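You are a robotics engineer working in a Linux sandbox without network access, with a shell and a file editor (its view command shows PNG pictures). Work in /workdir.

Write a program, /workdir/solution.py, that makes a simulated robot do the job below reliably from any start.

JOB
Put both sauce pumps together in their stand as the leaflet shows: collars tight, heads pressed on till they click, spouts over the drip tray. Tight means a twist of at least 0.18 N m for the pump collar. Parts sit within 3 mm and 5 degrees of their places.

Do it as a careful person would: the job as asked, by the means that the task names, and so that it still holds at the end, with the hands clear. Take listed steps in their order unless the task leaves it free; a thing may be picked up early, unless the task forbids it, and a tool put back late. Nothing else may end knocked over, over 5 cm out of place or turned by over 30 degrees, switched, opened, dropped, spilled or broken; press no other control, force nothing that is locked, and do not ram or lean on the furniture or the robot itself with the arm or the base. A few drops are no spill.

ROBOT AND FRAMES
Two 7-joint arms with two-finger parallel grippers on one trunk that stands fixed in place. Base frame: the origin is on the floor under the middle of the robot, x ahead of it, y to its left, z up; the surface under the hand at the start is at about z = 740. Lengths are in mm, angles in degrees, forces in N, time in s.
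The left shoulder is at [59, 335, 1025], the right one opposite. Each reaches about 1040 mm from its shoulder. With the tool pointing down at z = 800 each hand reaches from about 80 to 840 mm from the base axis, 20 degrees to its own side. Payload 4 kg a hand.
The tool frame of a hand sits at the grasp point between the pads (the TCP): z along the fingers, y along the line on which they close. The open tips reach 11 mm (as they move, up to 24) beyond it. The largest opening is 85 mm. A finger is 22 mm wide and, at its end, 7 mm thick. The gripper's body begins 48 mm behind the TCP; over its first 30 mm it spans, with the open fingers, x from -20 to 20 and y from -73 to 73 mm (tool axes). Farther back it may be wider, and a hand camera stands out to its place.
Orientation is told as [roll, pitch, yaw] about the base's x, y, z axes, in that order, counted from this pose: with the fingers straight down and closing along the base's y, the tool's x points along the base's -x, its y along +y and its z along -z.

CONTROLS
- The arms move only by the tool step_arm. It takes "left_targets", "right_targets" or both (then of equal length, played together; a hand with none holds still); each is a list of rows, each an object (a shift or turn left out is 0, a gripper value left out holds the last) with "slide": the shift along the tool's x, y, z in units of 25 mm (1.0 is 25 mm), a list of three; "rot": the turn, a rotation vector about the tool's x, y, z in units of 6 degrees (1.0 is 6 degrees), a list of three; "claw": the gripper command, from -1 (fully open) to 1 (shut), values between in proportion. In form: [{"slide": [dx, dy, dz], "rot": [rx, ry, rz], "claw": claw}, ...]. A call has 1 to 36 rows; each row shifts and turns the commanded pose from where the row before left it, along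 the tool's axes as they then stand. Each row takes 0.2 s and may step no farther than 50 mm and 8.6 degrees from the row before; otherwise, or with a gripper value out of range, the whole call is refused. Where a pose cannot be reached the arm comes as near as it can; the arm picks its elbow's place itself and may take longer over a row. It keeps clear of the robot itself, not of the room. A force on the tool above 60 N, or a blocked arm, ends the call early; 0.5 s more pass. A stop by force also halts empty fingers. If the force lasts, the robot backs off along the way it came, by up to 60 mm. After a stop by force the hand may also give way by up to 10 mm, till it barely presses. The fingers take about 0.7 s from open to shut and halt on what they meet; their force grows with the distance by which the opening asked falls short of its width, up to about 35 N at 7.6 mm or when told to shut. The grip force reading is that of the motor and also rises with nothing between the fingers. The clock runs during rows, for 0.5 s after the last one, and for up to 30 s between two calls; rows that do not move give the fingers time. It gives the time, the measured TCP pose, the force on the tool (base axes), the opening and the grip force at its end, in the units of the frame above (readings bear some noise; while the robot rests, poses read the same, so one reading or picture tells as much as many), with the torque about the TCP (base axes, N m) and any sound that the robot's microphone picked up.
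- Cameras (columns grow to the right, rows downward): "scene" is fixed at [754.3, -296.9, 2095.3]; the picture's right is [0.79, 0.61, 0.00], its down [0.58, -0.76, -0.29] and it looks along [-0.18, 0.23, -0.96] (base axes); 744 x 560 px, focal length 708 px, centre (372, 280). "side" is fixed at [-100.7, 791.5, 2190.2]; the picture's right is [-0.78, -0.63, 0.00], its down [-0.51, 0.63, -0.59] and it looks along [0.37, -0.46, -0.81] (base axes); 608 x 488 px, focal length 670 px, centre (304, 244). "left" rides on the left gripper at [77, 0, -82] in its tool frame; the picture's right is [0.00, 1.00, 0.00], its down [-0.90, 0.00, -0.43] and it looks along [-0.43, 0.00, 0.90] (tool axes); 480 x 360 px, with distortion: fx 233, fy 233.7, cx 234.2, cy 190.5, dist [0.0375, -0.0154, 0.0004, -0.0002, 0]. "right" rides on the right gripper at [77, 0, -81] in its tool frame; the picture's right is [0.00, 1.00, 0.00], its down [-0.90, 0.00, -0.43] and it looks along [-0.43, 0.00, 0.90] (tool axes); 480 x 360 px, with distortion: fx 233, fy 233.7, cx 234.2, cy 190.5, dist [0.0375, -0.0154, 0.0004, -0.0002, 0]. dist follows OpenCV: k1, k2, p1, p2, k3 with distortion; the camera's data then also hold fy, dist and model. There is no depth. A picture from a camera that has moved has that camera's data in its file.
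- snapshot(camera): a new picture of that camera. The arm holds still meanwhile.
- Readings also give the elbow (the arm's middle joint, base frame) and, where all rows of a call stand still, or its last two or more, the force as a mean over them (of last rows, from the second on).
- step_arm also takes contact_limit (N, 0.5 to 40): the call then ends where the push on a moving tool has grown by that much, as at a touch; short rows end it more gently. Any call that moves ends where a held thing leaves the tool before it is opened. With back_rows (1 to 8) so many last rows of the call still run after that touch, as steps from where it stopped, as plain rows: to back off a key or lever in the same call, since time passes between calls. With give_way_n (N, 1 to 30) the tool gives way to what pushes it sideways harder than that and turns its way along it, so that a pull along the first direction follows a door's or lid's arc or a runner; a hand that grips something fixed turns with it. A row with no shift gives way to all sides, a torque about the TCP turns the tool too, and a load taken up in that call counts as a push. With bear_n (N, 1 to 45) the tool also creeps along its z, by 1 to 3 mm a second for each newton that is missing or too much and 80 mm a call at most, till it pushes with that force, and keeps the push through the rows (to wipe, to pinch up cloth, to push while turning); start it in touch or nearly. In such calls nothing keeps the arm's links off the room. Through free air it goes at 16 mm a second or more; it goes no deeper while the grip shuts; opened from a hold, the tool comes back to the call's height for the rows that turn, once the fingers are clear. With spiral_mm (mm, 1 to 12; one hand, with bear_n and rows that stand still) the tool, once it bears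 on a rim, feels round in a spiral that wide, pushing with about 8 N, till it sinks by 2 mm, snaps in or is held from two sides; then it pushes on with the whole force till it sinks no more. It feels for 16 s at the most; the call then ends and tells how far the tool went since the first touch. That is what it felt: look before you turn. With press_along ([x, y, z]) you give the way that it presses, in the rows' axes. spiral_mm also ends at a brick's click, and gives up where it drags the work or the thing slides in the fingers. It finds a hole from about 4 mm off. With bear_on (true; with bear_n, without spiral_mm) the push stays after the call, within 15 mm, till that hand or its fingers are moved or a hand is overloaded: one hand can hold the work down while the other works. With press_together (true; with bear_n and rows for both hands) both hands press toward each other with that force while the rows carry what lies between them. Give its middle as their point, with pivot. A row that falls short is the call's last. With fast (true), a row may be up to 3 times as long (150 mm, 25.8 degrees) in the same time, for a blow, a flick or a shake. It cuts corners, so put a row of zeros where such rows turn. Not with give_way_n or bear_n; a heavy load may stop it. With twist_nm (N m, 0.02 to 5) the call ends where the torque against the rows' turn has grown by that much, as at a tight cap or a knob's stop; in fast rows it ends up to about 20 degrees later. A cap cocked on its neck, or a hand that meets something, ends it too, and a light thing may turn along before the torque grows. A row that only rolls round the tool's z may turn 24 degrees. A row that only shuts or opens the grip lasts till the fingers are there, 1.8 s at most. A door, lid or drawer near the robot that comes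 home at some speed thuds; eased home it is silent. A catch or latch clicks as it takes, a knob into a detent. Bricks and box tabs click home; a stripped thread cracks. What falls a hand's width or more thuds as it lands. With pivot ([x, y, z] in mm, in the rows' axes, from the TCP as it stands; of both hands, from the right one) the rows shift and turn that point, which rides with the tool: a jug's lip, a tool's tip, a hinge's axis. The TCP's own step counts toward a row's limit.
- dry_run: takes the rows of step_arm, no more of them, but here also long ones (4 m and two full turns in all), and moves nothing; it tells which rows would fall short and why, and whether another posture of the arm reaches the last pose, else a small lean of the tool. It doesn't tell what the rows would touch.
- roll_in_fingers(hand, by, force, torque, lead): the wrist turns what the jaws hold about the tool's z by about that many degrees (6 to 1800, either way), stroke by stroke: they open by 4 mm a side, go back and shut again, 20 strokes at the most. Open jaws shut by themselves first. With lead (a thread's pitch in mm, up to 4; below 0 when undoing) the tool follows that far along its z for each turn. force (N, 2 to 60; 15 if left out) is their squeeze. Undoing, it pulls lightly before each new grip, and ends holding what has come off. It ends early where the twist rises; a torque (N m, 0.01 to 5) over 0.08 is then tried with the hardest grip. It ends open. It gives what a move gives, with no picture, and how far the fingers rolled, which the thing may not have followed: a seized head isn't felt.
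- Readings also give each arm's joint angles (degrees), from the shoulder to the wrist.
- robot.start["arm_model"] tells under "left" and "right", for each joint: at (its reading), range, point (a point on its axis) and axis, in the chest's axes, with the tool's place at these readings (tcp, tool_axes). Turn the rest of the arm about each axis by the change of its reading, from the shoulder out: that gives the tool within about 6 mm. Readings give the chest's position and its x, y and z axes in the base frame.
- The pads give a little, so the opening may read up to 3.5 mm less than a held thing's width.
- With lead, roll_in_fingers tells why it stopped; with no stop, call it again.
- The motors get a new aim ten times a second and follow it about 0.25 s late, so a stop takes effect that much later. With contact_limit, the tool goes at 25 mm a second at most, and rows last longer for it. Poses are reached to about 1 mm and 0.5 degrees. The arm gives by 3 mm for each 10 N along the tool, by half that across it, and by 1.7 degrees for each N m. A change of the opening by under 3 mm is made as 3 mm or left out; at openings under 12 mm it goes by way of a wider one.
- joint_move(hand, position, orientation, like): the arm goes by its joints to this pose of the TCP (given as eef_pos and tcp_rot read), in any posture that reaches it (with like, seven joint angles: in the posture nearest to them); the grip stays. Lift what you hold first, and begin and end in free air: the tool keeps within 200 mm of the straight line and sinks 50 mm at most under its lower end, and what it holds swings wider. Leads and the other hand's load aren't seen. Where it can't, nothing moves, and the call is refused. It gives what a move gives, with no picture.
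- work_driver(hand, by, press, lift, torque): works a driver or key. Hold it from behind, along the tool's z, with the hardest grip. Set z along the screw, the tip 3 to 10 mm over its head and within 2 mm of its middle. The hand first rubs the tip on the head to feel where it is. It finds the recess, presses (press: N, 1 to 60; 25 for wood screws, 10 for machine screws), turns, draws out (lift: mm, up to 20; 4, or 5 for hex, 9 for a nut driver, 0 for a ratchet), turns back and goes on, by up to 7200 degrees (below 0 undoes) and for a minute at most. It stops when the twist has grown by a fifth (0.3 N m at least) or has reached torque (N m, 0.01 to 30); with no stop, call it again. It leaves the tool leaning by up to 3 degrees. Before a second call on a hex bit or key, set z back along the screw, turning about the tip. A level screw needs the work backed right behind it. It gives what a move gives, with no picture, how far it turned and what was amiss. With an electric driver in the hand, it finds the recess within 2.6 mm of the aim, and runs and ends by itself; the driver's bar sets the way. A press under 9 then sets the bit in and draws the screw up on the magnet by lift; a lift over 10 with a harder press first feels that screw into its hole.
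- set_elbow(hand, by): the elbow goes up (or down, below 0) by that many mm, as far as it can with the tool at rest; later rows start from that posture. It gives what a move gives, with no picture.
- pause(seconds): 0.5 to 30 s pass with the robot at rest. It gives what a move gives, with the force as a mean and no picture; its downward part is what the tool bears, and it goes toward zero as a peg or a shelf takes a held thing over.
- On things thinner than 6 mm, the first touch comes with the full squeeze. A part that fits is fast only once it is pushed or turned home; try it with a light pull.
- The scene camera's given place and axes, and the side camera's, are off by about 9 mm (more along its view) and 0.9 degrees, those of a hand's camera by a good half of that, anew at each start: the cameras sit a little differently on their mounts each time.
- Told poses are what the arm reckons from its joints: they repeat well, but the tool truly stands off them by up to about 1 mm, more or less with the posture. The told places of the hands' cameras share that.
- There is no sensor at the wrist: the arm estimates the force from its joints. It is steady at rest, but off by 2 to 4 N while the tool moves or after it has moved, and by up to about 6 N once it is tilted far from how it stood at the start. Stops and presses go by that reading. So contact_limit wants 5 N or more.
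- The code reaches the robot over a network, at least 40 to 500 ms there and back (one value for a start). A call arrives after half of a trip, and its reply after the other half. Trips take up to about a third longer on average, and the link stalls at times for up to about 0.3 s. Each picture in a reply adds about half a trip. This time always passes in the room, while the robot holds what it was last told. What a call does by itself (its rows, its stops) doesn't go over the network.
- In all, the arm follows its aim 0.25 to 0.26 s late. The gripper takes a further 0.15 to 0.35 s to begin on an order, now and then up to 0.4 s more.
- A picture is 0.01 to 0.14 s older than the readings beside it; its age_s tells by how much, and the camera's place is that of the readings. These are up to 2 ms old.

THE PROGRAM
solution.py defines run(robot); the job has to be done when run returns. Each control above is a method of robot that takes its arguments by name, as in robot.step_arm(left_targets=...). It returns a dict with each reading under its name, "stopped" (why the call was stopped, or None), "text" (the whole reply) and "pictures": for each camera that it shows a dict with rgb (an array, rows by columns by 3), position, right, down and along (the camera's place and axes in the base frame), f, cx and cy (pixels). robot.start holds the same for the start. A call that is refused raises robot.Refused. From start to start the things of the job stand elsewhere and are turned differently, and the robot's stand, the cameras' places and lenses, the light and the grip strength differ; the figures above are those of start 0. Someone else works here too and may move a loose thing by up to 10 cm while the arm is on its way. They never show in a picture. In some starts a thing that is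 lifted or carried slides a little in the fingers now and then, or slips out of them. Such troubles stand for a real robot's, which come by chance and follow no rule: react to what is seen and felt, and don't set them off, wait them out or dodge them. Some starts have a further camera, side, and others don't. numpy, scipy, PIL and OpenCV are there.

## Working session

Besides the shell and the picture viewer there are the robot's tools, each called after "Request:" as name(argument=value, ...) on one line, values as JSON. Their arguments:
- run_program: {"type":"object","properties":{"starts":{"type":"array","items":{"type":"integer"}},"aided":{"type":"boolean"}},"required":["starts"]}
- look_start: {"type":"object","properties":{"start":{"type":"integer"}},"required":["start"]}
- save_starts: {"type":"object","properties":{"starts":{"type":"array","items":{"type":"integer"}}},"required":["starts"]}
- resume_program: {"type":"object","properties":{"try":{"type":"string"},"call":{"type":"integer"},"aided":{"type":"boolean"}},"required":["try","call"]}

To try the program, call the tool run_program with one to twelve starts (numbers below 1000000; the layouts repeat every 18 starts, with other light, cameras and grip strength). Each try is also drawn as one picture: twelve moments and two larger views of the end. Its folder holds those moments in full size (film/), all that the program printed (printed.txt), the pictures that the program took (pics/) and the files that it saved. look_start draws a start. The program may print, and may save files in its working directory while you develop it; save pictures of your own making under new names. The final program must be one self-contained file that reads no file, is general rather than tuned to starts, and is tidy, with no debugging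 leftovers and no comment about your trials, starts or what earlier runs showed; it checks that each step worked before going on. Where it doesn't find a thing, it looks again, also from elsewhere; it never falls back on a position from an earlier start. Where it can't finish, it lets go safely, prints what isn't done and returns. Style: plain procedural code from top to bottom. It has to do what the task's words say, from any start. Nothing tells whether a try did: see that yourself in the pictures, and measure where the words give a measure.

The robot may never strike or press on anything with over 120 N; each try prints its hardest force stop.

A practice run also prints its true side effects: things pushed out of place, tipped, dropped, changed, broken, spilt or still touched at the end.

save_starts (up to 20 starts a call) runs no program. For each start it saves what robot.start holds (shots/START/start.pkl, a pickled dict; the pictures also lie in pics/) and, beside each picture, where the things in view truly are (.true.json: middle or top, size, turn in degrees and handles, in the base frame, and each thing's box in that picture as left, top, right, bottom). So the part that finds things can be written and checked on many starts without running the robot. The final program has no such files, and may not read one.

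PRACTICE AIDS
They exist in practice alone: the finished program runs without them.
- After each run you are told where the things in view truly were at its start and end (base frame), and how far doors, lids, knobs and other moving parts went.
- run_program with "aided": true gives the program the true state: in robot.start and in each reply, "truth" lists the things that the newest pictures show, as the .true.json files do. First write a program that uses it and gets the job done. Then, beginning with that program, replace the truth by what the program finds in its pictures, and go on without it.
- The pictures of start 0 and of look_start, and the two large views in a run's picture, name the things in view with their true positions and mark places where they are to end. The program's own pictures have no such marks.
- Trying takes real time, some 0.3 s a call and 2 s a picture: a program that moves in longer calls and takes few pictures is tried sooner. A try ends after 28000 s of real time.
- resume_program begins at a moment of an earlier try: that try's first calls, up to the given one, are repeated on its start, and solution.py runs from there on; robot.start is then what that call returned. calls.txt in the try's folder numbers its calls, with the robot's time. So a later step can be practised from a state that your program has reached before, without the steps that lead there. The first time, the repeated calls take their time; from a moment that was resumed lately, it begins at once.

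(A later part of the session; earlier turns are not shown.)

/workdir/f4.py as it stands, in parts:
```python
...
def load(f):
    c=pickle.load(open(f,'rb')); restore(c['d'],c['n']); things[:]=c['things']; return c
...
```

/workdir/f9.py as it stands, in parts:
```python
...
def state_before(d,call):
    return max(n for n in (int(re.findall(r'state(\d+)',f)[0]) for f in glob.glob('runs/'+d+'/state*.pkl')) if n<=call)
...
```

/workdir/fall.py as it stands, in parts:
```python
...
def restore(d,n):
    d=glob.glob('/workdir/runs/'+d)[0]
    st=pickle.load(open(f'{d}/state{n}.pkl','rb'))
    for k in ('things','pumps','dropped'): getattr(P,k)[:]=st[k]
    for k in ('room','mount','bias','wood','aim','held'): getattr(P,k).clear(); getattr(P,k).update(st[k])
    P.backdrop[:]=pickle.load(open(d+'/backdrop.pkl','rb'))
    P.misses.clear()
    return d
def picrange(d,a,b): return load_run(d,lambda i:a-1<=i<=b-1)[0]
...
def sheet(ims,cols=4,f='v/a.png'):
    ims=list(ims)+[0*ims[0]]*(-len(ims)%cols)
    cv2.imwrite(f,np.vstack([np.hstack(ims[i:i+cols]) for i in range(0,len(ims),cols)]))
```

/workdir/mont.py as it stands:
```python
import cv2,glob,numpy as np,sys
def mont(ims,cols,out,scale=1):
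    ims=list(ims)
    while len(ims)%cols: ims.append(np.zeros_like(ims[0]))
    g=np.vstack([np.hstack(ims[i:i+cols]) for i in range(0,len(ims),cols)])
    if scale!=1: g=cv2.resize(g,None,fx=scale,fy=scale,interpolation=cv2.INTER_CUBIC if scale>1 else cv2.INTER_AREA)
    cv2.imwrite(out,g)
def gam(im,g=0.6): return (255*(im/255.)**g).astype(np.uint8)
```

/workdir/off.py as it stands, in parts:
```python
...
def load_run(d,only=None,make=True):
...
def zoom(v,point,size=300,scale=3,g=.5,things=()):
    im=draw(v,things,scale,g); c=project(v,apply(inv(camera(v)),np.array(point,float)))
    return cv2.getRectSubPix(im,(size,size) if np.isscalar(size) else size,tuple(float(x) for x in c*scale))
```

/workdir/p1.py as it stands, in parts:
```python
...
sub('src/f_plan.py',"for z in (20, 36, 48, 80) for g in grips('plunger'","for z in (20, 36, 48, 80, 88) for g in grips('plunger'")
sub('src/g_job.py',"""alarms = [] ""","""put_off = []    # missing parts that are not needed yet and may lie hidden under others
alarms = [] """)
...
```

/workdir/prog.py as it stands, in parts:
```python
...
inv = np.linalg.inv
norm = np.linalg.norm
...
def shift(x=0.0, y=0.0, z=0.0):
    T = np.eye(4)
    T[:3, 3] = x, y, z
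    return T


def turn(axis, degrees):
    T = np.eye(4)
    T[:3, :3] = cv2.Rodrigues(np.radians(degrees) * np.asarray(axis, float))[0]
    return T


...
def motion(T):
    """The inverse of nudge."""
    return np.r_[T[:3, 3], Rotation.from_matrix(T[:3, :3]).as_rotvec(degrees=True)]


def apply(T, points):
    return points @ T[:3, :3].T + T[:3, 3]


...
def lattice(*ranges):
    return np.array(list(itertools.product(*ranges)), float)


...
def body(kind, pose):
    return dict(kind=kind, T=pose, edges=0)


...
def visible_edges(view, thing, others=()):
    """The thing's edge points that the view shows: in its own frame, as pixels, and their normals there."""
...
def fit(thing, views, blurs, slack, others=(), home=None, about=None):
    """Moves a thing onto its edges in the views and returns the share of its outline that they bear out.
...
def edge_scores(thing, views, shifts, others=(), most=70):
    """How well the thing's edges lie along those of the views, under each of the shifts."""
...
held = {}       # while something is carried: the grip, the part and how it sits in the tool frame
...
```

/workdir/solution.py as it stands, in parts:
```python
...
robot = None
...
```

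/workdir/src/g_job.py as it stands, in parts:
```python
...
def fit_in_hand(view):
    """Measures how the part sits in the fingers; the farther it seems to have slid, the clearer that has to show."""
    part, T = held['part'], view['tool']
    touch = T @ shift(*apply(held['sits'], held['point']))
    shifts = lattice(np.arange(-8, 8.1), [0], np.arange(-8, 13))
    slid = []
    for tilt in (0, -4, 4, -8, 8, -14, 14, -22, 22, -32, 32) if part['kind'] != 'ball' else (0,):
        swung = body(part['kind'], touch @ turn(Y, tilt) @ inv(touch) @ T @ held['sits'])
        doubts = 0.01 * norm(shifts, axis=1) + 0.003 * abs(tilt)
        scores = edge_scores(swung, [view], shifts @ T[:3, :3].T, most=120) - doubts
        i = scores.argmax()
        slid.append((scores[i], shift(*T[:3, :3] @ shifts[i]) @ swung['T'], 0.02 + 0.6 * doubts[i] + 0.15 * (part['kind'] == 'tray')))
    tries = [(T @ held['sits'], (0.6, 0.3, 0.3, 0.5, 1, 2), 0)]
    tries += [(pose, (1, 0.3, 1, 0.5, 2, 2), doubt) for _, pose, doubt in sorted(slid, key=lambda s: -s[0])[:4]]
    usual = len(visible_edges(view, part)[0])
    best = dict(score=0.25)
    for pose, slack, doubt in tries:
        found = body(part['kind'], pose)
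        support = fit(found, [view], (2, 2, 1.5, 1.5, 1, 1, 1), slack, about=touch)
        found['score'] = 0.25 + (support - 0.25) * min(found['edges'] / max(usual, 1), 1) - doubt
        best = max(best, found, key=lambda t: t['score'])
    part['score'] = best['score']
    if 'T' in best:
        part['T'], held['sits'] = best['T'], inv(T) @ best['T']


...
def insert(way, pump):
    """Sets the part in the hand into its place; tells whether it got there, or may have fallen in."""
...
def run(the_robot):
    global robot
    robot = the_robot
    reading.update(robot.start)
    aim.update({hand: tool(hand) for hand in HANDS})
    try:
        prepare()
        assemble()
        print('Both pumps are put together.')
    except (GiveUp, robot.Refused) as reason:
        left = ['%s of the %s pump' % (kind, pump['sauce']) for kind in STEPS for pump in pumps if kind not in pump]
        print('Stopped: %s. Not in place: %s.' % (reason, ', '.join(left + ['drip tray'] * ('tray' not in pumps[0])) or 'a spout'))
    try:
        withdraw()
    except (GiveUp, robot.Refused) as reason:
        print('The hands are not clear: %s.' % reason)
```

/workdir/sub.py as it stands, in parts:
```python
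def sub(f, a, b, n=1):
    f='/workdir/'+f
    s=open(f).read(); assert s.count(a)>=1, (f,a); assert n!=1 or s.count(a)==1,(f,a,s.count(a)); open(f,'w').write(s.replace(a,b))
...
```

```bash
cd /workdir && cat f9.py | head -70; ls runs/039_start291/pics | grep -v json | tail -22
```

```text
from fall import *
def tracelines(d): return [l for l in open(glob.glob('runs/'+d)[0]+'/trace.txt',errors='ignore')]
def pno(d,call):
    return [int(l.split()[1][1:]) for l in tracelines(d) if l.split() and l.split()[0]==str(call)][-1]
def state_before(d,call):
    return max(n for n in (int(re.findall(r'state(\d+)',f)[0]) for f in glob.glob('runs/'+d+'/state*.pkl')) if n<=call)
import re
def at(d,call,npics,kind):
    p=pno(d,call); full=restore(d,state_before(d,call)); V=picrange(full,p-npics+1,p)
    tr=[q for v in V for q in v['truth'] if KIND.get(q['name'])==kind]
    for t in loose(things):
        if t['kind']==kind and not any(norm(apply(t['T'],np.array(MID[kind],float))-q['centre'])<5 for q in tr): forget(t)
    P.dropped.append(kind)
    return V
if __name__=='__main__':
    ims=[]
    for d,call,n,kind in [('025_start209',601,7,'head'),('025_start209',668,7,'head'),('025_start210',211,7,'barrel'),('025_start210',232,7,'barrel'),('025_start211',619,14,'head'),('025_start209',774,7,'head')]:
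        V=at(d,call,n,kind); t=find(kind,V,{}); S=showing(V,t); print(desc(t),t['edges'],len(S))
        ims.append(zoom(S[0],middle(t),(400,300),2,things=[t]))
    V=at('025_start209',732,17,'head'); t=body('head',shift(437,-94,763))
    ims+=[zoom(v,(437,-94,763),(400,300),2.5) for v in showing(V,t)[:2]]
    sheet(ims,4)
535_right.png
540_right.png
542_right.png
545_right.png
548_right.png
552_right.png
557_right.png
562_right.png
572_right.png
574_right.png
579_right.png
583_right.png
590_right.png
595_right.png
599_right.png
601_right.png
608_right.png
611_right.png
615_right.png
620_right.png
629_right.png
632_right.png
```

```bash
cd /workdir && cat fall.py | head -80; cat off.py | head -80
```

```text
# offline: restore the state of a run at an install, and its later pictures
from off import *
def restore(d,n):
    d=glob.glob('/workdir/runs/'+d)[0]
    st=pickle.load(open(f'{d}/state{n}.pkl','rb'))
    for k in ('things','pumps','dropped'): getattr(P,k)[:]=st[k]
    for k in ('room','mount','bias','wood','aim','held'): getattr(P,k).clear(); getattr(P,k).update(st[k])
    P.backdrop[:]=pickle.load(open(d+'/backdrop.pkl','rb'))
    P.misses.clear()
    return d
def picrange(d,a,b): return load_run(d,lambda i:a-1<=i<=b-1)[0]
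def desc(t): 
    if 'T' not in t: return 'none'
    return '%s %s yaw %.0f tilt %.1f sc %.2f'%(t['kind'],apply(t['T'],np.array(MID.get(t['kind'],(0,0,0)),float)),np.degrees(np.arctan2(t['T'][1,0],t['T'][0,0])),angle(t['T'][:3,2],Z),t.get('score',0))
def pdesc(p):
    if not p: return 'NONE'
    g=p['start']['grip']
    return '%s price %.1f tilt %.0f w %.0f %s'%(g['hand'],p['price'],angle(g['T'][:3,2],-Z),g['width'],[k for k in ('detour','handover','clearing') if p.get(k)]+[p['part']['kind']])
def sheet(ims,cols=4,f='v/a.png'):
    ims=list(ims)+[0*ims[0]]*(-len(ims)%cols)
    cv2.imwrite(f,np.vstack([np.hstack(ims[i:i+cols]) for i in range(0,len(ims),cols)]))
# offline helpers: load program pieces and recorded runs
import glob,pickle,json,time,sys,os
src=''.join(open(f).read()+'\n' for f in sorted(glob.glob('/workdir/src/*.py')))
open('/workdir/prog.py','w').write(src)
import prog as P
from prog import *
from mont import mont,gam
KIND={'pump stand':'stand','jar lid':'lid','pump barrel':'barrel','valve ball':'ball','pump plunger':'plunger','pump collar':'collar','pump head':'head','drip tray':'tray','strawberry jar':'strawberry jar','chocolate jar':'chocolate jar'}
MID={'stand':(0,0,22.5),'lid':(0,0,12),'barrel':(0,0,46.5),'ball':(0,0,0),'plunger':(0,0,51),'collar':(0,0,13.3),'head':(0,-36,13.3),'tray':(0,0,9.5),'strawberry jar':(0,0,39),'chocolate jar':(0,0,39)}
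def rundir(s): return sorted(glob.glob(f'/workdir/runs/*_start{s}'))[-1]
def load_run(d,only=None,make=True):
    L=pickle.load(open(d+'/log.pkl','rb')); files=[f for f in sorted(glob.glob(d+'/pics/*.png')) if not os.path.basename(f).startswith('000')]
    views=[];i=0;truth={}
    for n,k,r in L:
        if n=='snapshot':
            f=files[i]; i+=1; h=k['camera']
            if h in HANDS and (only is None or only(i-1)):
                p=dict(r['pictures'][h]); p['rgb']=cv2.imread(f)[:,:,::-1].copy()
                v=make_view(p,h,P.tool(h),P.reading[h+'_width']); v['file']=f; v['truth']=r.get('truth'); views.append(v)
        elif n!='dry_run': P.reading.update(r)
        for t in r.get('truth',[]):
            if t['name'] in KIND: truth[(t['name'],t['centre'][1]>0 and 'stand' not in t['name'])]=t
    return views,list(truth.values())
def truth_body(t):
    k=KIND[t['name']]; b=body(k,shift(*t['centre'])@turn(Z,t['yaw'])@shift(*(-np.array(MID[k])))); b['truth']=t
    if k=='stand': b['T'][2,3]=740
    return b
def draw(view,things,scale=2,g=.6,others=()):
    im=cv2.resize(gam(view['rgb'][:,:,::-1],g),None,fx=scale,fy=scale,interpolation=cv2.INTER_CUBIC)
    for t in things:
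        _,uv,_=visible_edges(view,t,others)
        for u,v in (uv+.5)*scale-.5: cv2.circle(im,(int(u*8),int(v*8)),5,(0,255,0),-1,cv2.LINE_AA,3)
    return im
def crop(view,thing,size=240,scale=3,others=(),g=.6,things=None):
    im=draw(view,things or [thing],scale,g,others); c=project(view,apply(inv(camera(view))@thing['T'],SHAPE[thing['kind']]['inside'].mean(0)))
    return cv2.getRectSubPix(im,(size,size),tuple(float(x) for x in c*scale))
np.set_printoptions(suppress=True,linewidth=200,precision=2)
def pic(d,n):
    """view of the n-th picture (1-based, as pN in trace) with the mounts of that run"""
    st=pickle.load(open(sorted(glob.glob(d+'/state*.pkl'))[0],'rb')); mount.update(st['mount']); bias.update(st['bias']); wood.update(st['wood'])
    return load_run(d,lambda i:i==n-1)[0][0]
def zoom(v,point,size=300,scale=3,g=.5,things=()):
    im=draw(v,things,scale,g); c=project(v,apply(inv(camera(v)),np.array(point,float)))
    return cv2.getRectSubPix(im,(size,size) if np.isscalar(size) else size,tuple(float(x) for x in c*scale))
```

```bash
cd /workdir && cat > f50.py <<'EOF'
from f9 import *
d='039_start291'; full=restore(d,452)
IH=pickle.load(open(full+'/inhand.pkl','rb'))
ims=[]
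for p,kind,h0,pt,h1 in IH:
    if p in (136,137,141,145):
        v=picrange(full,p,p)[0]
        t=body(kind,v['tool']@h1); t0=body(kind,v['tool']@h0)
        c=apply(v['tool'],np.array([0,0,0.]))
        ims.append(zoom(v,c,(420,420),2,things=[]))
        ims.append(zoom(v,c,(420,420),2,things=[t]))
        print(p,h1[:3,3],motion(h1)[3:])
sheet(ims,4)
EOF
rm -f v/a.png; python f50.py
```

```text
136 [-2.41 -0.2  34.13] [-102.6   131.06  -13.2 ]
137 [-1.28 -0.5  33.74] [-103.43  131.58  -11.69]
141 [ 0.2  -1.54 32.26] [-105.04  130.17  -11.77]
145 [-0.43 -0.27 36.82] [-111.72  140.52   -0.22]
```

View /workdir/v/a.png

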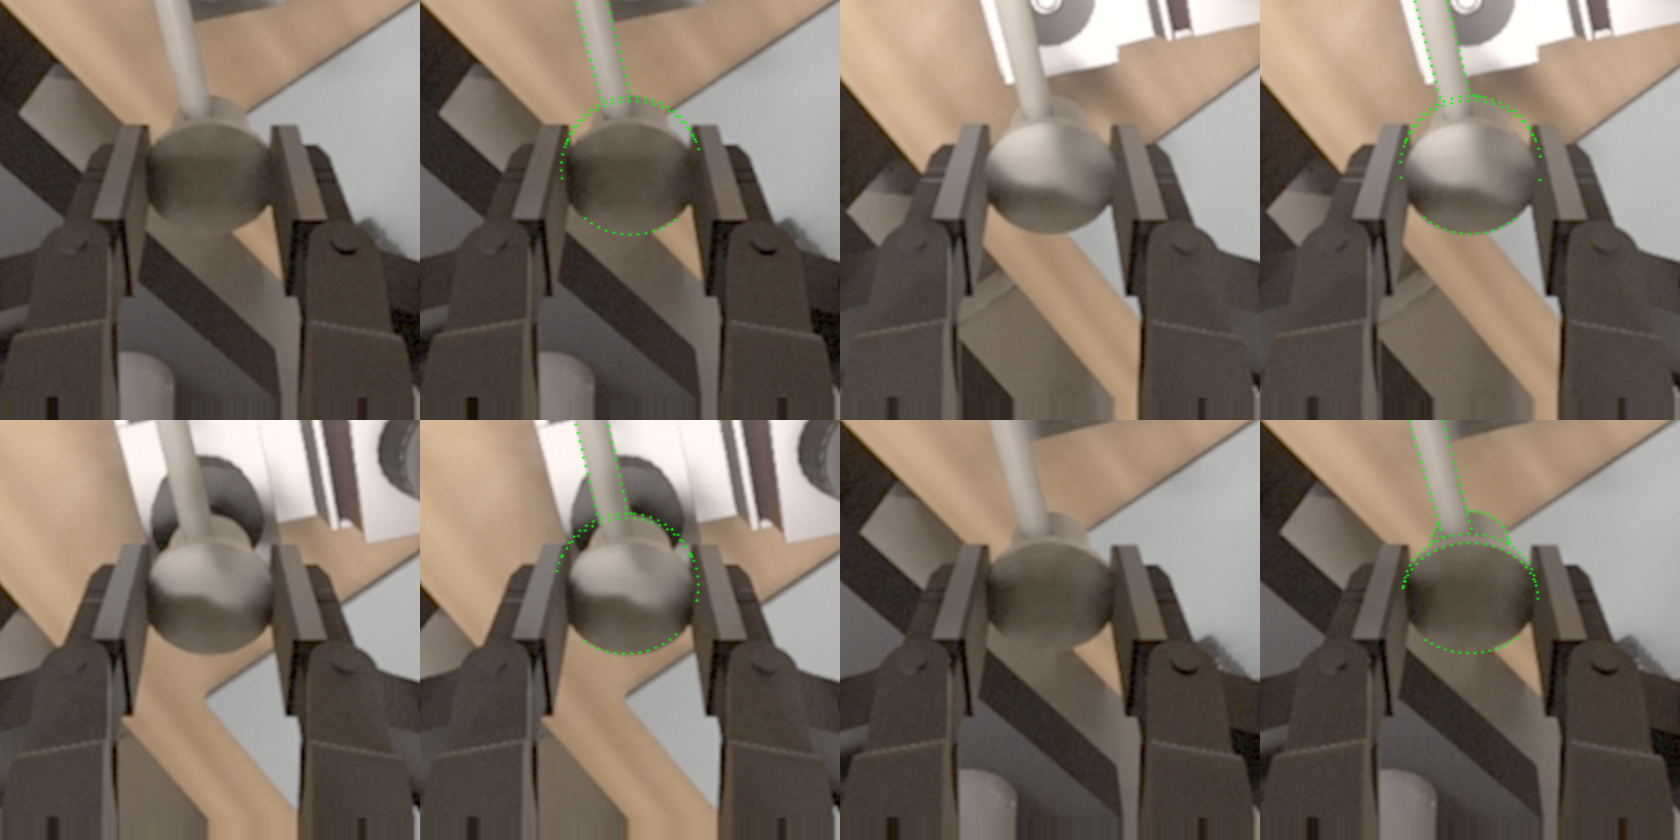

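```bash
cd /workdir && cat > f51.py <<'EOF'
from f9 import *
def dbg(view,part,sits,point):
    T=view['tool']; touch = T @ shift(*apply(sits, point))
    part=body(part,T@sits)
    shifts = lattice(np.arange(-8, 8.1), [0], np.arange(-8, 13)); slid=[]
    for tilt in (0, -4, 4, -8, 8, -14, 14, -22, 22, -32, 32):
        swung = body(part['kind'], touch @ turn(Y, tilt) @ inv(touch) @ T @ sits)
        doubts = 0.01 * norm(shifts, axis=1) + 0.003 * abs(tilt)
        scores = edge_scores(swung, [view], shifts @ T[:3, :3].T, most=120) - doubts
        i = scores.argmax(); print(tilt,shifts[i],scores[i].round(2),end=' | ')
        slid.append((scores[i], shift(*T[:3, :3] @ shifts[i]) @ swung['T'], 0.02 + 0.6 * doubts[i]))
    print()
    tries = [(T @ sits, (0.6, 0.3, 0.3, 0.5, 1, 2), 0)]
    tries += [(pose, (1, 0.3, 1, 0.5, 2, 2), doubt) for _, pose, doubt in sorted(slid, key=lambda s: -s[0])[:4]]
    usual = len(visible_edges(view, part)[0]); out=[]
    for pose, slack, doubt in tries:
        found = body(part['kind'], pose)
        support = fit(found, [view], (2, 2, 1.5, 1.5, 1, 1, 1), slack, about=touch)
        print('  sup %.2f edges %d/%d doubt %.2f'%(support,found['edges'],usual,doubt), motion(inv(touch)@found['T']@inv(T@sits)@touch)); out.append(found)
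    return out
if __name__=='__main__':
    d='039_start291'; full=restore(d,452)
    IH=pickle.load(open(full+'/inhand.pkl','rb')); ims=[]
    for p,kind,h0,pt,h1 in IH:
        if p in (136,145):
            v=picrange(full,p,p)[0]; print(p,h0[:3,3],motion(h0)[3:])
            o=dbg(v,kind,h0,pt); c=apply(v['tool'],np.array([10,0,20.]))
            ims+=[zoom(v,c,(500,620),2,things=[t]) for t in (body(kind,v['tool']@h0),o[0],o[1])]
    sheet(ims,3)
EOF
rm -f v/a.png; python f51.py
```

```text
136 [-0.43 -0.08 36.45] [-109.61  142.63    0.25]
0 [0. 0. 0.] 0.24 | -4 [0. 0. 0.] 0.23 | 4 [0. 0. 0.] 0.2 | -8 [0. 0. 1.] 0.2 | 8 [-1.  0.  0.] 0.18 | -14 [3. 0. 2.] 0.22 | 14 [0. 0. 0.] 0.14 | -22 [3. 0. 1.] 0.25 | 22 [1. 0. 2.] 0.03 | -32 [3. 0. 1.] 0.32 | 32 [0. 0. 0.] -0.06 | 
  sup 0.35 edges 150/152 doubt 0.00 [-0.23  0.13  0.26  0.31 -1.97  0.13]
  sup 0.50 edges 123/152 doubt 0.10 [  3.74   0.17   0.22   0.39 -24.9    0.36]
  sup 0.48 edges 131/152 doubt 0.08 [  4.57   0.18  -1.4    0.59 -15.85   0.99]
  sup 0.35 edges 150/152 doubt 0.02 [-0.92  0.04  1.25  0.08 -2.55  0.05]
  sup 0.35 edges 146/152 doubt 0.03 [-0.84  0.17  1.19  0.08 -2.82 -0.03]
145 [ 0.28 -0.04 36.36] [ 109.51 -142.83   -0.22]
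0 [-2.  0.  3.] 0.27 | -4 [0. 0. 1.] 0.28 | 4 [0. 0. 0.] 0.24 | -8 [0. 0. 1.] 0.28 | 8 [0. 0. 1.] 0.18 | -14 [-2.  0.  0.] 0.28 | 14 [0. 0. 0.] 0.14 | -22 [-2.  0. -2.] 0.28 | 22 [0. 0. 2.] 0.06 | -32 [-3.  0. -1.] 0.33 | 32 [0. 0. 0.] -0.05 | 
  sup 0.60 edges 152/147 doubt 0.00 [-0.47 -0.19  0.46  0.08 -0.57  2.01]
  sup 0.51 edges 121/147 doubt 0.10 [ -2.28   0.65  -2.98  -0.5  -27.97  -0.29]
  sup 0.48 edges 131/147 doubt 0.06 [ -1.94   0.32  -1.67  -0.02 -15.1    0.62]
  sup 0.62 edges 150/147 doubt 0.04 [-1.32 -0.23  1.78  0.07 -1.02  1.96]
  sup 0.61 edges 151/147 doubt 0.03 [-1.46 -0.24  2.01  0.04 -0.8   1.98]
```

View /workdir/v/a.png

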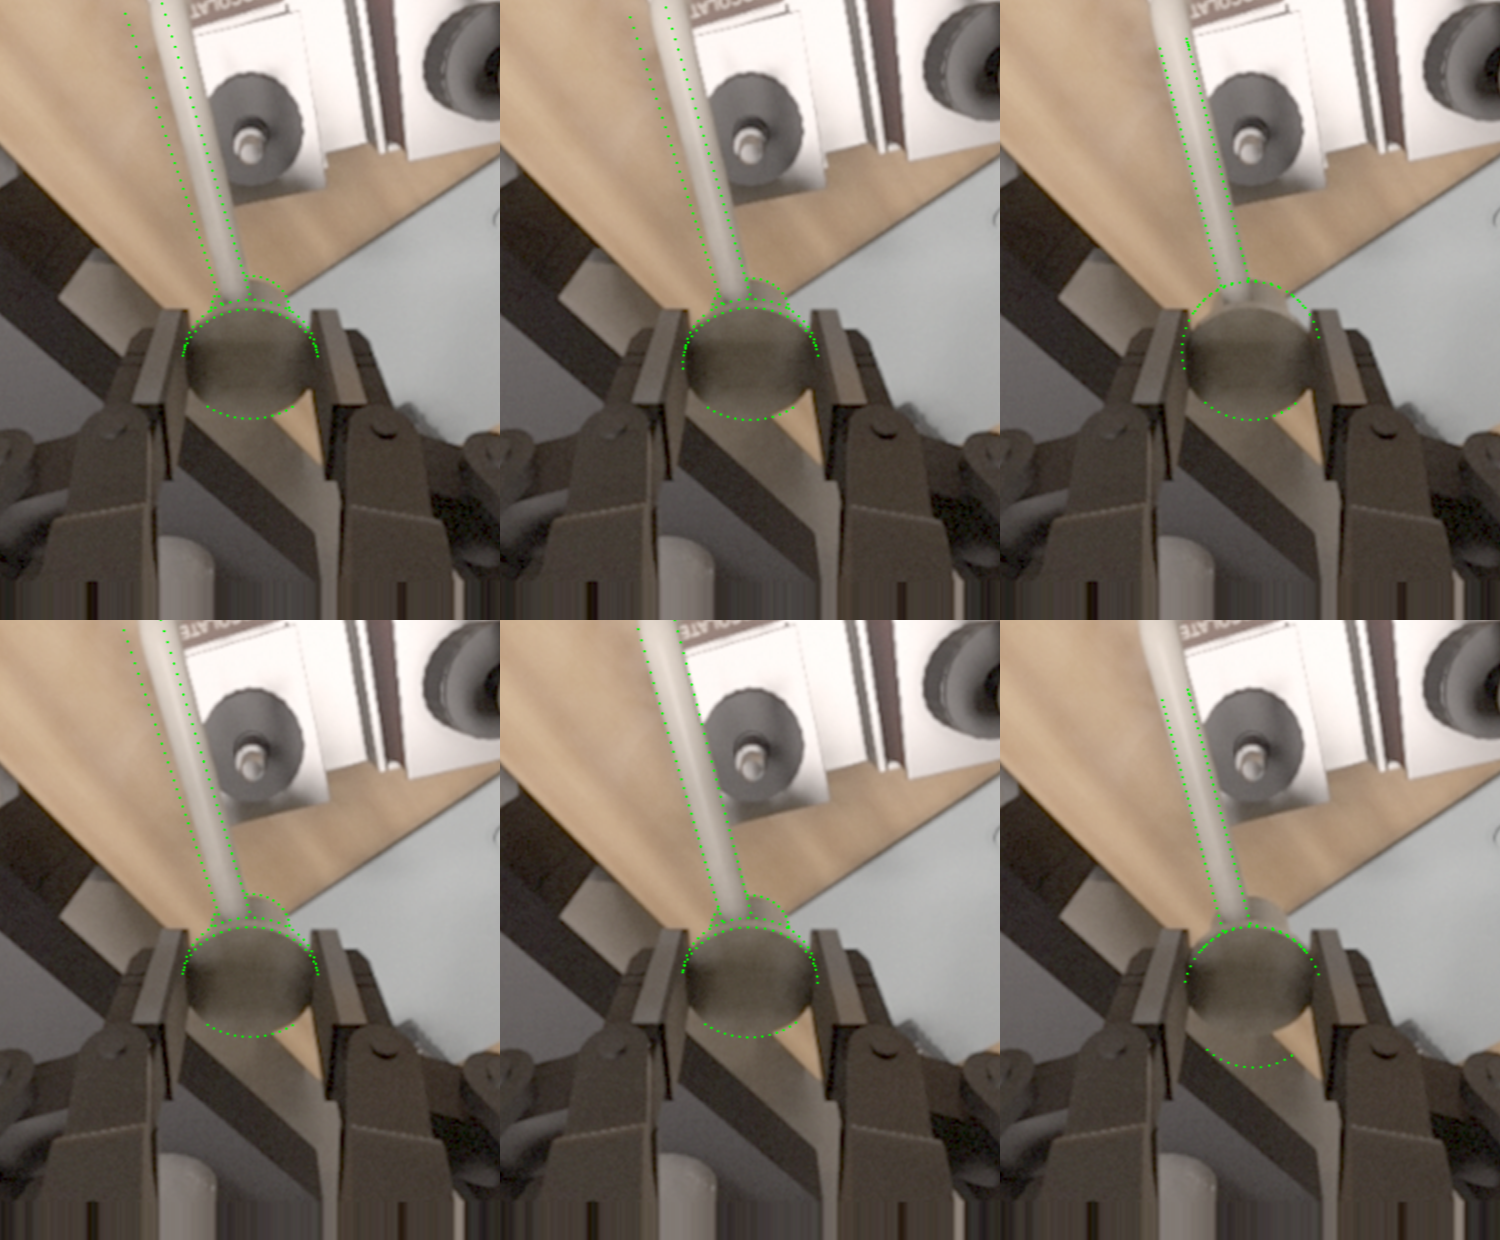

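```bash
cd /workdir && cat > /tmp/e.py <<'EOF'
import sys; sys.path.insert(0,'/workdir')
from sub import *
f='src/g_job.py'
sub(f,'''    tries = [(T @ held['sits'], (0.6, 0.3, 0.3, 0.5, 1, 2), 0)]
''','''    twists = (0, -2.5, 2.5, -5, 5) if part['kind'] in ('head', 'lid') else (0,)
    tries = [(T @ held['sits'] @ turn(Z, twist), (0.6, 0.3, 0.3, 0.5, 1, 2), 0.008 * abs(twist)) for twist in twists]
''')
EOF
python /tmp/e.py; cat > f52.py <<'EOF'
from f9 import *
R=[]
for pat in sys.argv[1:]:
  for full in sorted(glob.glob('runs/'+pat)):
    d=full[5:]
    if not os.path.exists(full+'/inhand.pkl'): continue
    IH=[r for r in pickle.load(open(full+'/inhand.pkl','rb')) if r[1] in ('head','lid')]
    restore(d,state_before(d,10**6)); want={r[0]-1 for r in IH}
    V=dict(zip(sorted(want),load_run(full,lambda i:i in want)[0]))
    for p,kind,h0,pt,h1 in IH:
        v=V[p-1]; part=body(kind,v['tool']@h0); P.held.clear(); P.held.update(part=part,sits=h0.copy(),point=pt)
        fit_in_hand(v); h2=P.held['sits']; m=motion(inv(h1)@h2)
        R.append(1)
        if norm(m[:3])>0.7 or norm(m[3:])>1.5:
            s=''
            for q in v['truth'] or []:
                if KIND.get(q['name'])==kind:
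                    e=[apply(v['tool']@h,np.array(MID[kind],float))-q['centre'] for h in (h0,h1,h2)]
                    if norm(e[0])<40: s=' err prior %.1f old %.1f new %.1f'%tuple(norm(x) for x in e)
            print(d,p,kind,'old',motion(inv(h0)@h1).round(1),'new',motion(inv(h0)@h2).round(1),'%.2f'%part['score'],s,flush=True)
print(len(R))
EOF
(python f52.py '033*' '039*' > /tmp/o1 2>&1 &  python f52.py '031*' '038*' > /tmp/o2 2>&1; wait); cat /tmp/o1 /tmp/o2
```

```text
033_start268 110 head old [-0.1  0.2  0.   0.2  0.  -0. ] new [-0.1  0.1 -0.   0.2  0.2 -2.5] 0.59  err prior 2.4 old 2.5 new 3.1
033_start269 88 head old [-0.4  2.5 -2.2  2.4  0.5  0.5] new [-0.3  1.  -0.8  1.1  0.3  3.4] 0.67  err prior 2.1 old 3.7 new 0.8
033_start269 89 head old [ 0.2  0.2 -0.2  0.2 -0.4  0.3] new [-0.  -1.3  0.8 -1.6  0.   3. ] 0.63  err prior 3.3 old 3.5 new 0.9
033_start275 89 head old [ 0.3  0.2  0.   0.3 -0.5  0. ] new [ 0.3  0.2 -0.   0.4 -0.5 -2.5] 0.64  err prior 2.9 old 3.0 new 3.8
039_start289 106 head old [-1.2 -1.4 -1.7 -0.4  0.4  0.1] new [-0.4 -0.7 -0.5  0.2  0.1 -2.5] 0.66 
039_start290 91 head old [ 0.8 -0.7 -0.1 -0.3 -0.5  0. ] new [ 0.8 -0.7 -0.1 -0.2 -0.4 -2.5] 0.51 
039_start291 127 head old [ 0.1  0.4 -0.3  0.4  0.3 -1.1] new [-0.1  0.4 -0.3  0.4  0.2  3. ] 0.58 
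039_start291 136 head old [ 0.6  1.9  2.3 15.2 -4.6 -1. ] new [ 0.4  1.1 -0.4  1.8 -0.7 -3.1] 0.59 
039_start293 112 head old [ 0.2  0.4  0.1  0.5 -0.3  0. ] new [ 0.2  0.4  0.1  0.4 -0.4 -2.5] 0.64 
171
031_start254 98 head old [-0.5  0.8  0.7  0.6  0.2 -0.4] new [-0.2  0.4  0.2  0.5  0.2  2.2] 0.63  err prior 2.7 old 2.1 new 2.9
031_start255 128 head old [-0.  -0.1  0.1 -0.1 -0.3 -0. ] new [-0.  -0.1  0.1 -0.4 -0.  -2.5] 0.61  err prior 2.3 old 2.1 new 2.1
031_start257 118 head old [ 0.2  0.1  0.3  0.  -0.1  2.7] new [ 0.8 -0.6  0.3 -0.  -0.1  3.8] 0.70  err prior 2.0 old 3.6 new 5.0
031_start257 124 head old [-0.3 -0.4  0.  -0.8  0.8 -0. ] new [-0.3 -0.3  0.  -0.7  0.8  2.6] 0.65  err prior 2.7 old 2.2 new 2.8
038_start276 161 head old [ 0.1 -0.  -0.1  0.1 -0.3  0. ] new [ 0.1  0.1 -0.   0.3 -0.2 -5. ] 0.66  err prior 2.1 old 2.2 new 4.8
153
```

```bash
cd /workdir && sed -i 's/0.008 \* abs(twist)) for twist/0.1 * (twist != 0)) for twist/' src/g_job.py && (python f52.py '033*' '039*' '02[5-7]*' > /tmp/o1 2>&1 &  python f52.py '031*' '038*' '02[89]*' '030*' > /tmp/o2 2>&1; wait); cat /tmp/o1 /tmp/o2 | cut -c1-200
```

```text
033_start269 88 head old [-0.4  2.5 -2.2  2.4  0.5  0.5] new [-0.3  1.  -0.8  1.1  0.3  3.4] 0.59  err prior 2.1 old 3.7 new 0.8
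033_start269 89 head old [ 0.2  0.2 -0.2  0.2 -0.4  0.3] new [-0.  -1.3  0.8 -1.6  0.   3. ] 0.55  err prior 3.3 old 3.5 new 0.9
039_start291 127 head old [ 0.1  0.4 -0.3  0.4  0.3 -1.1] new [-0.1  0.4 -0.3  0.5  0.2  3.2] 0.51 
039_start291 136 head old [ 0.6  1.9  2.3 15.2 -4.6 -1. ] new [ 0.4  1.1 -0.4  1.8 -0.7 -3.1] 0.51 
025_start213 214 lid old [ 0.8  0.1 -0.6  0.1 -0.1 -0.4] new [-0. -0.  0. -0.  0. -0.] 0.25  err prior 0.8 old 1.5 new 0.8
025_start213 219 lid old [-0.6 -0.2  0.7  0.2  0.3  0.5] new [ 0. -0.  0.  0.  0. -0.] 0.25  err prior 2.0 old 1.1 new 2.0
025_start213 291 lid old [ 1.   0.1 -0.6  0.1 -0.1 -0.7] new [ 5.9  0.1  5.7  0.4 -1.8  1.5] 0.29  err prior 0.4 old 0.9 new 7.8
025_start213 292 lid old [-0.3  0.1 -0.3  0.   0.1  0.3] new [ 3.4 -0.3  0.2  0.2 -1.4  0.6] 0.30  err prior 1.4 old 1.3 new 4.4
025_start213 296 lid old [-0.6 -0.1  0.9  0.2  0.2  0.3] new [ 0.  0.  0. -0.  0.  0.] 0.25  err prior 2.1 old 1.0 new 2.1
025_start213 368 lid old [ 0.7  0.1 -0.7  0.1 -0.5 -0.4] new [-0. -0.  0.  0.  0. -0.] 0.25  err prior 0.6 old 1.5 new 0.6
025_start213 369 lid old [-0.2  0.  -0.3  0.   0.5  0. ] new [ 6.1  0.6 -1.3  0.  -3.4  1.2] 0.32  err prior 1.8 old 2.0 new 7.2
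025_start213 372 lid old [ 0.2  0.1  0.1  0.  -0.5 -0.3] new [ 0.6  0.3 -0.4 -0.6 -0.4  1.6] 0.26  err prior 1.6 old 1.6 new 2.3
025_start213 462 lid old [ 0.9  0.1 -0.6 -0.1 -0.1 -0.8] new [-0. -0.  0. -0. -0.  0.] 0.25  err prior 0.9 old 1.9 new 0.9
025_start213 467 lid old [-0.3 -0.   0.7  0.   0.4  0.3] new [-0. -0. -0. -0.  0.  0.] 0.25  err prior 1.6 old 1.0 new 1.6
025_start213 539 lid old [ 0.8  0.1 -0.7 -0.1 -0.3 -0.6] new [ 0. -0. -0. -0. -0.  0.] 0.25  err prior 0.8 old 1.1 new 0.8
025_start213 544 lid old [-0.3  0.1  0.8  0.1 -0.1  0.3] new [-0.  0.  0. -0. -0. -0.] 0.25  err prior 1.8 old 1.0 new 1.8
025_start213 633 lid old [ 0.5  0.  -0.7 -0.1 -0.1 -0.7] new [-0. -0.  0.  0.  0.  0.] 0.25  err prior 0.7 old 1.4 new 0.7
025_start213 710 lid old [ 1.   0.1 -0.5 -0.  -0.1 -0.7] new [ 0.  0.  0. -0.  0. -0.] 0.25  err prior 0.5 old 1.4 new 0.5
025_start213 715 lid old [-0.5 -0.1  0.6  0.1  0.5  0.5] new [-5.6  1.5 -7.7  1.1 -6.2  1.1] 0.31  err prior 2.6 old 1.8 new 11.1
025_start213 929 lid old [ 0.9  0.1 -0.7 -0.1 -0.2 -0.4] new [-0.  0.  0.  0.  0. -0.] 0.25  err prior 0.4 old 0.8 new 0.4
025_start213 933 lid old [ 0.  -0.   0.3 -0.1 -0.4 -0. ] new [-5.6  0.9 -6.6  0.7 -6.7  0.4] 0.28  err prior 1.8 old 1.5 new 10.4
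025_start213 934 lid old [-0.3  0.1  0.7  0.1  0.3  0.4] new [ 0.  0.  0.  0. -0.  0.] 0.25  err prior 2.2 old 1.7 new 2.2
337
028_start224 174 head old [ 0.   0.2  0.1 -0.4 -1.1  0.4] new [ 0.1  0.2 -0.1 -0.2 -1.3  4.6] 0.56  err prior 3.9 old 3.9 new 1.5
030_start242 143 head old [-1.1  0.7 -0.2  0.4  0.3  0.9] new [ 1.8 -0.  -0.  -0.1 -1.8 -6.9] 0.41  err prior 2.4 old 2.2 new 1.1
371
```

```bash
cd /workdir && grep -l -i "crack" runs/*/trace.txt | head; cat > /tmp/e.py <<'EOF'
import sys; sys.path.insert(0,'/workdir')
from sub import *
f='src/g_job.py'
sub(f,"    except (GiveUp, robot.Refused) as reason:\n","    except Exception as reason:\n",0)
EOF
python /tmp/e.py; cp -r src /tmp/src_040; cat src/*.py > solution.py; python -m py_compile solution.py; python -m pyflakes solution.py; grep -n "open(\|pickle\|truth\|print(" solution.py; awk 'length>135' solution.py | wc -l; wc -l solution.py
```

```text
1999:        print('Both pumps are put together.')
2002:        print('Stopped: %s. Not in place: %s.' % (reason, ', '.join(left + ['drip tray'] * ('tray' not in pumps[0])) or 'a spout'))
2006:        print('The hands are not clear: %s.' % reason)
2
2006 solution.py
python3.13: No module named pyflakes
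```

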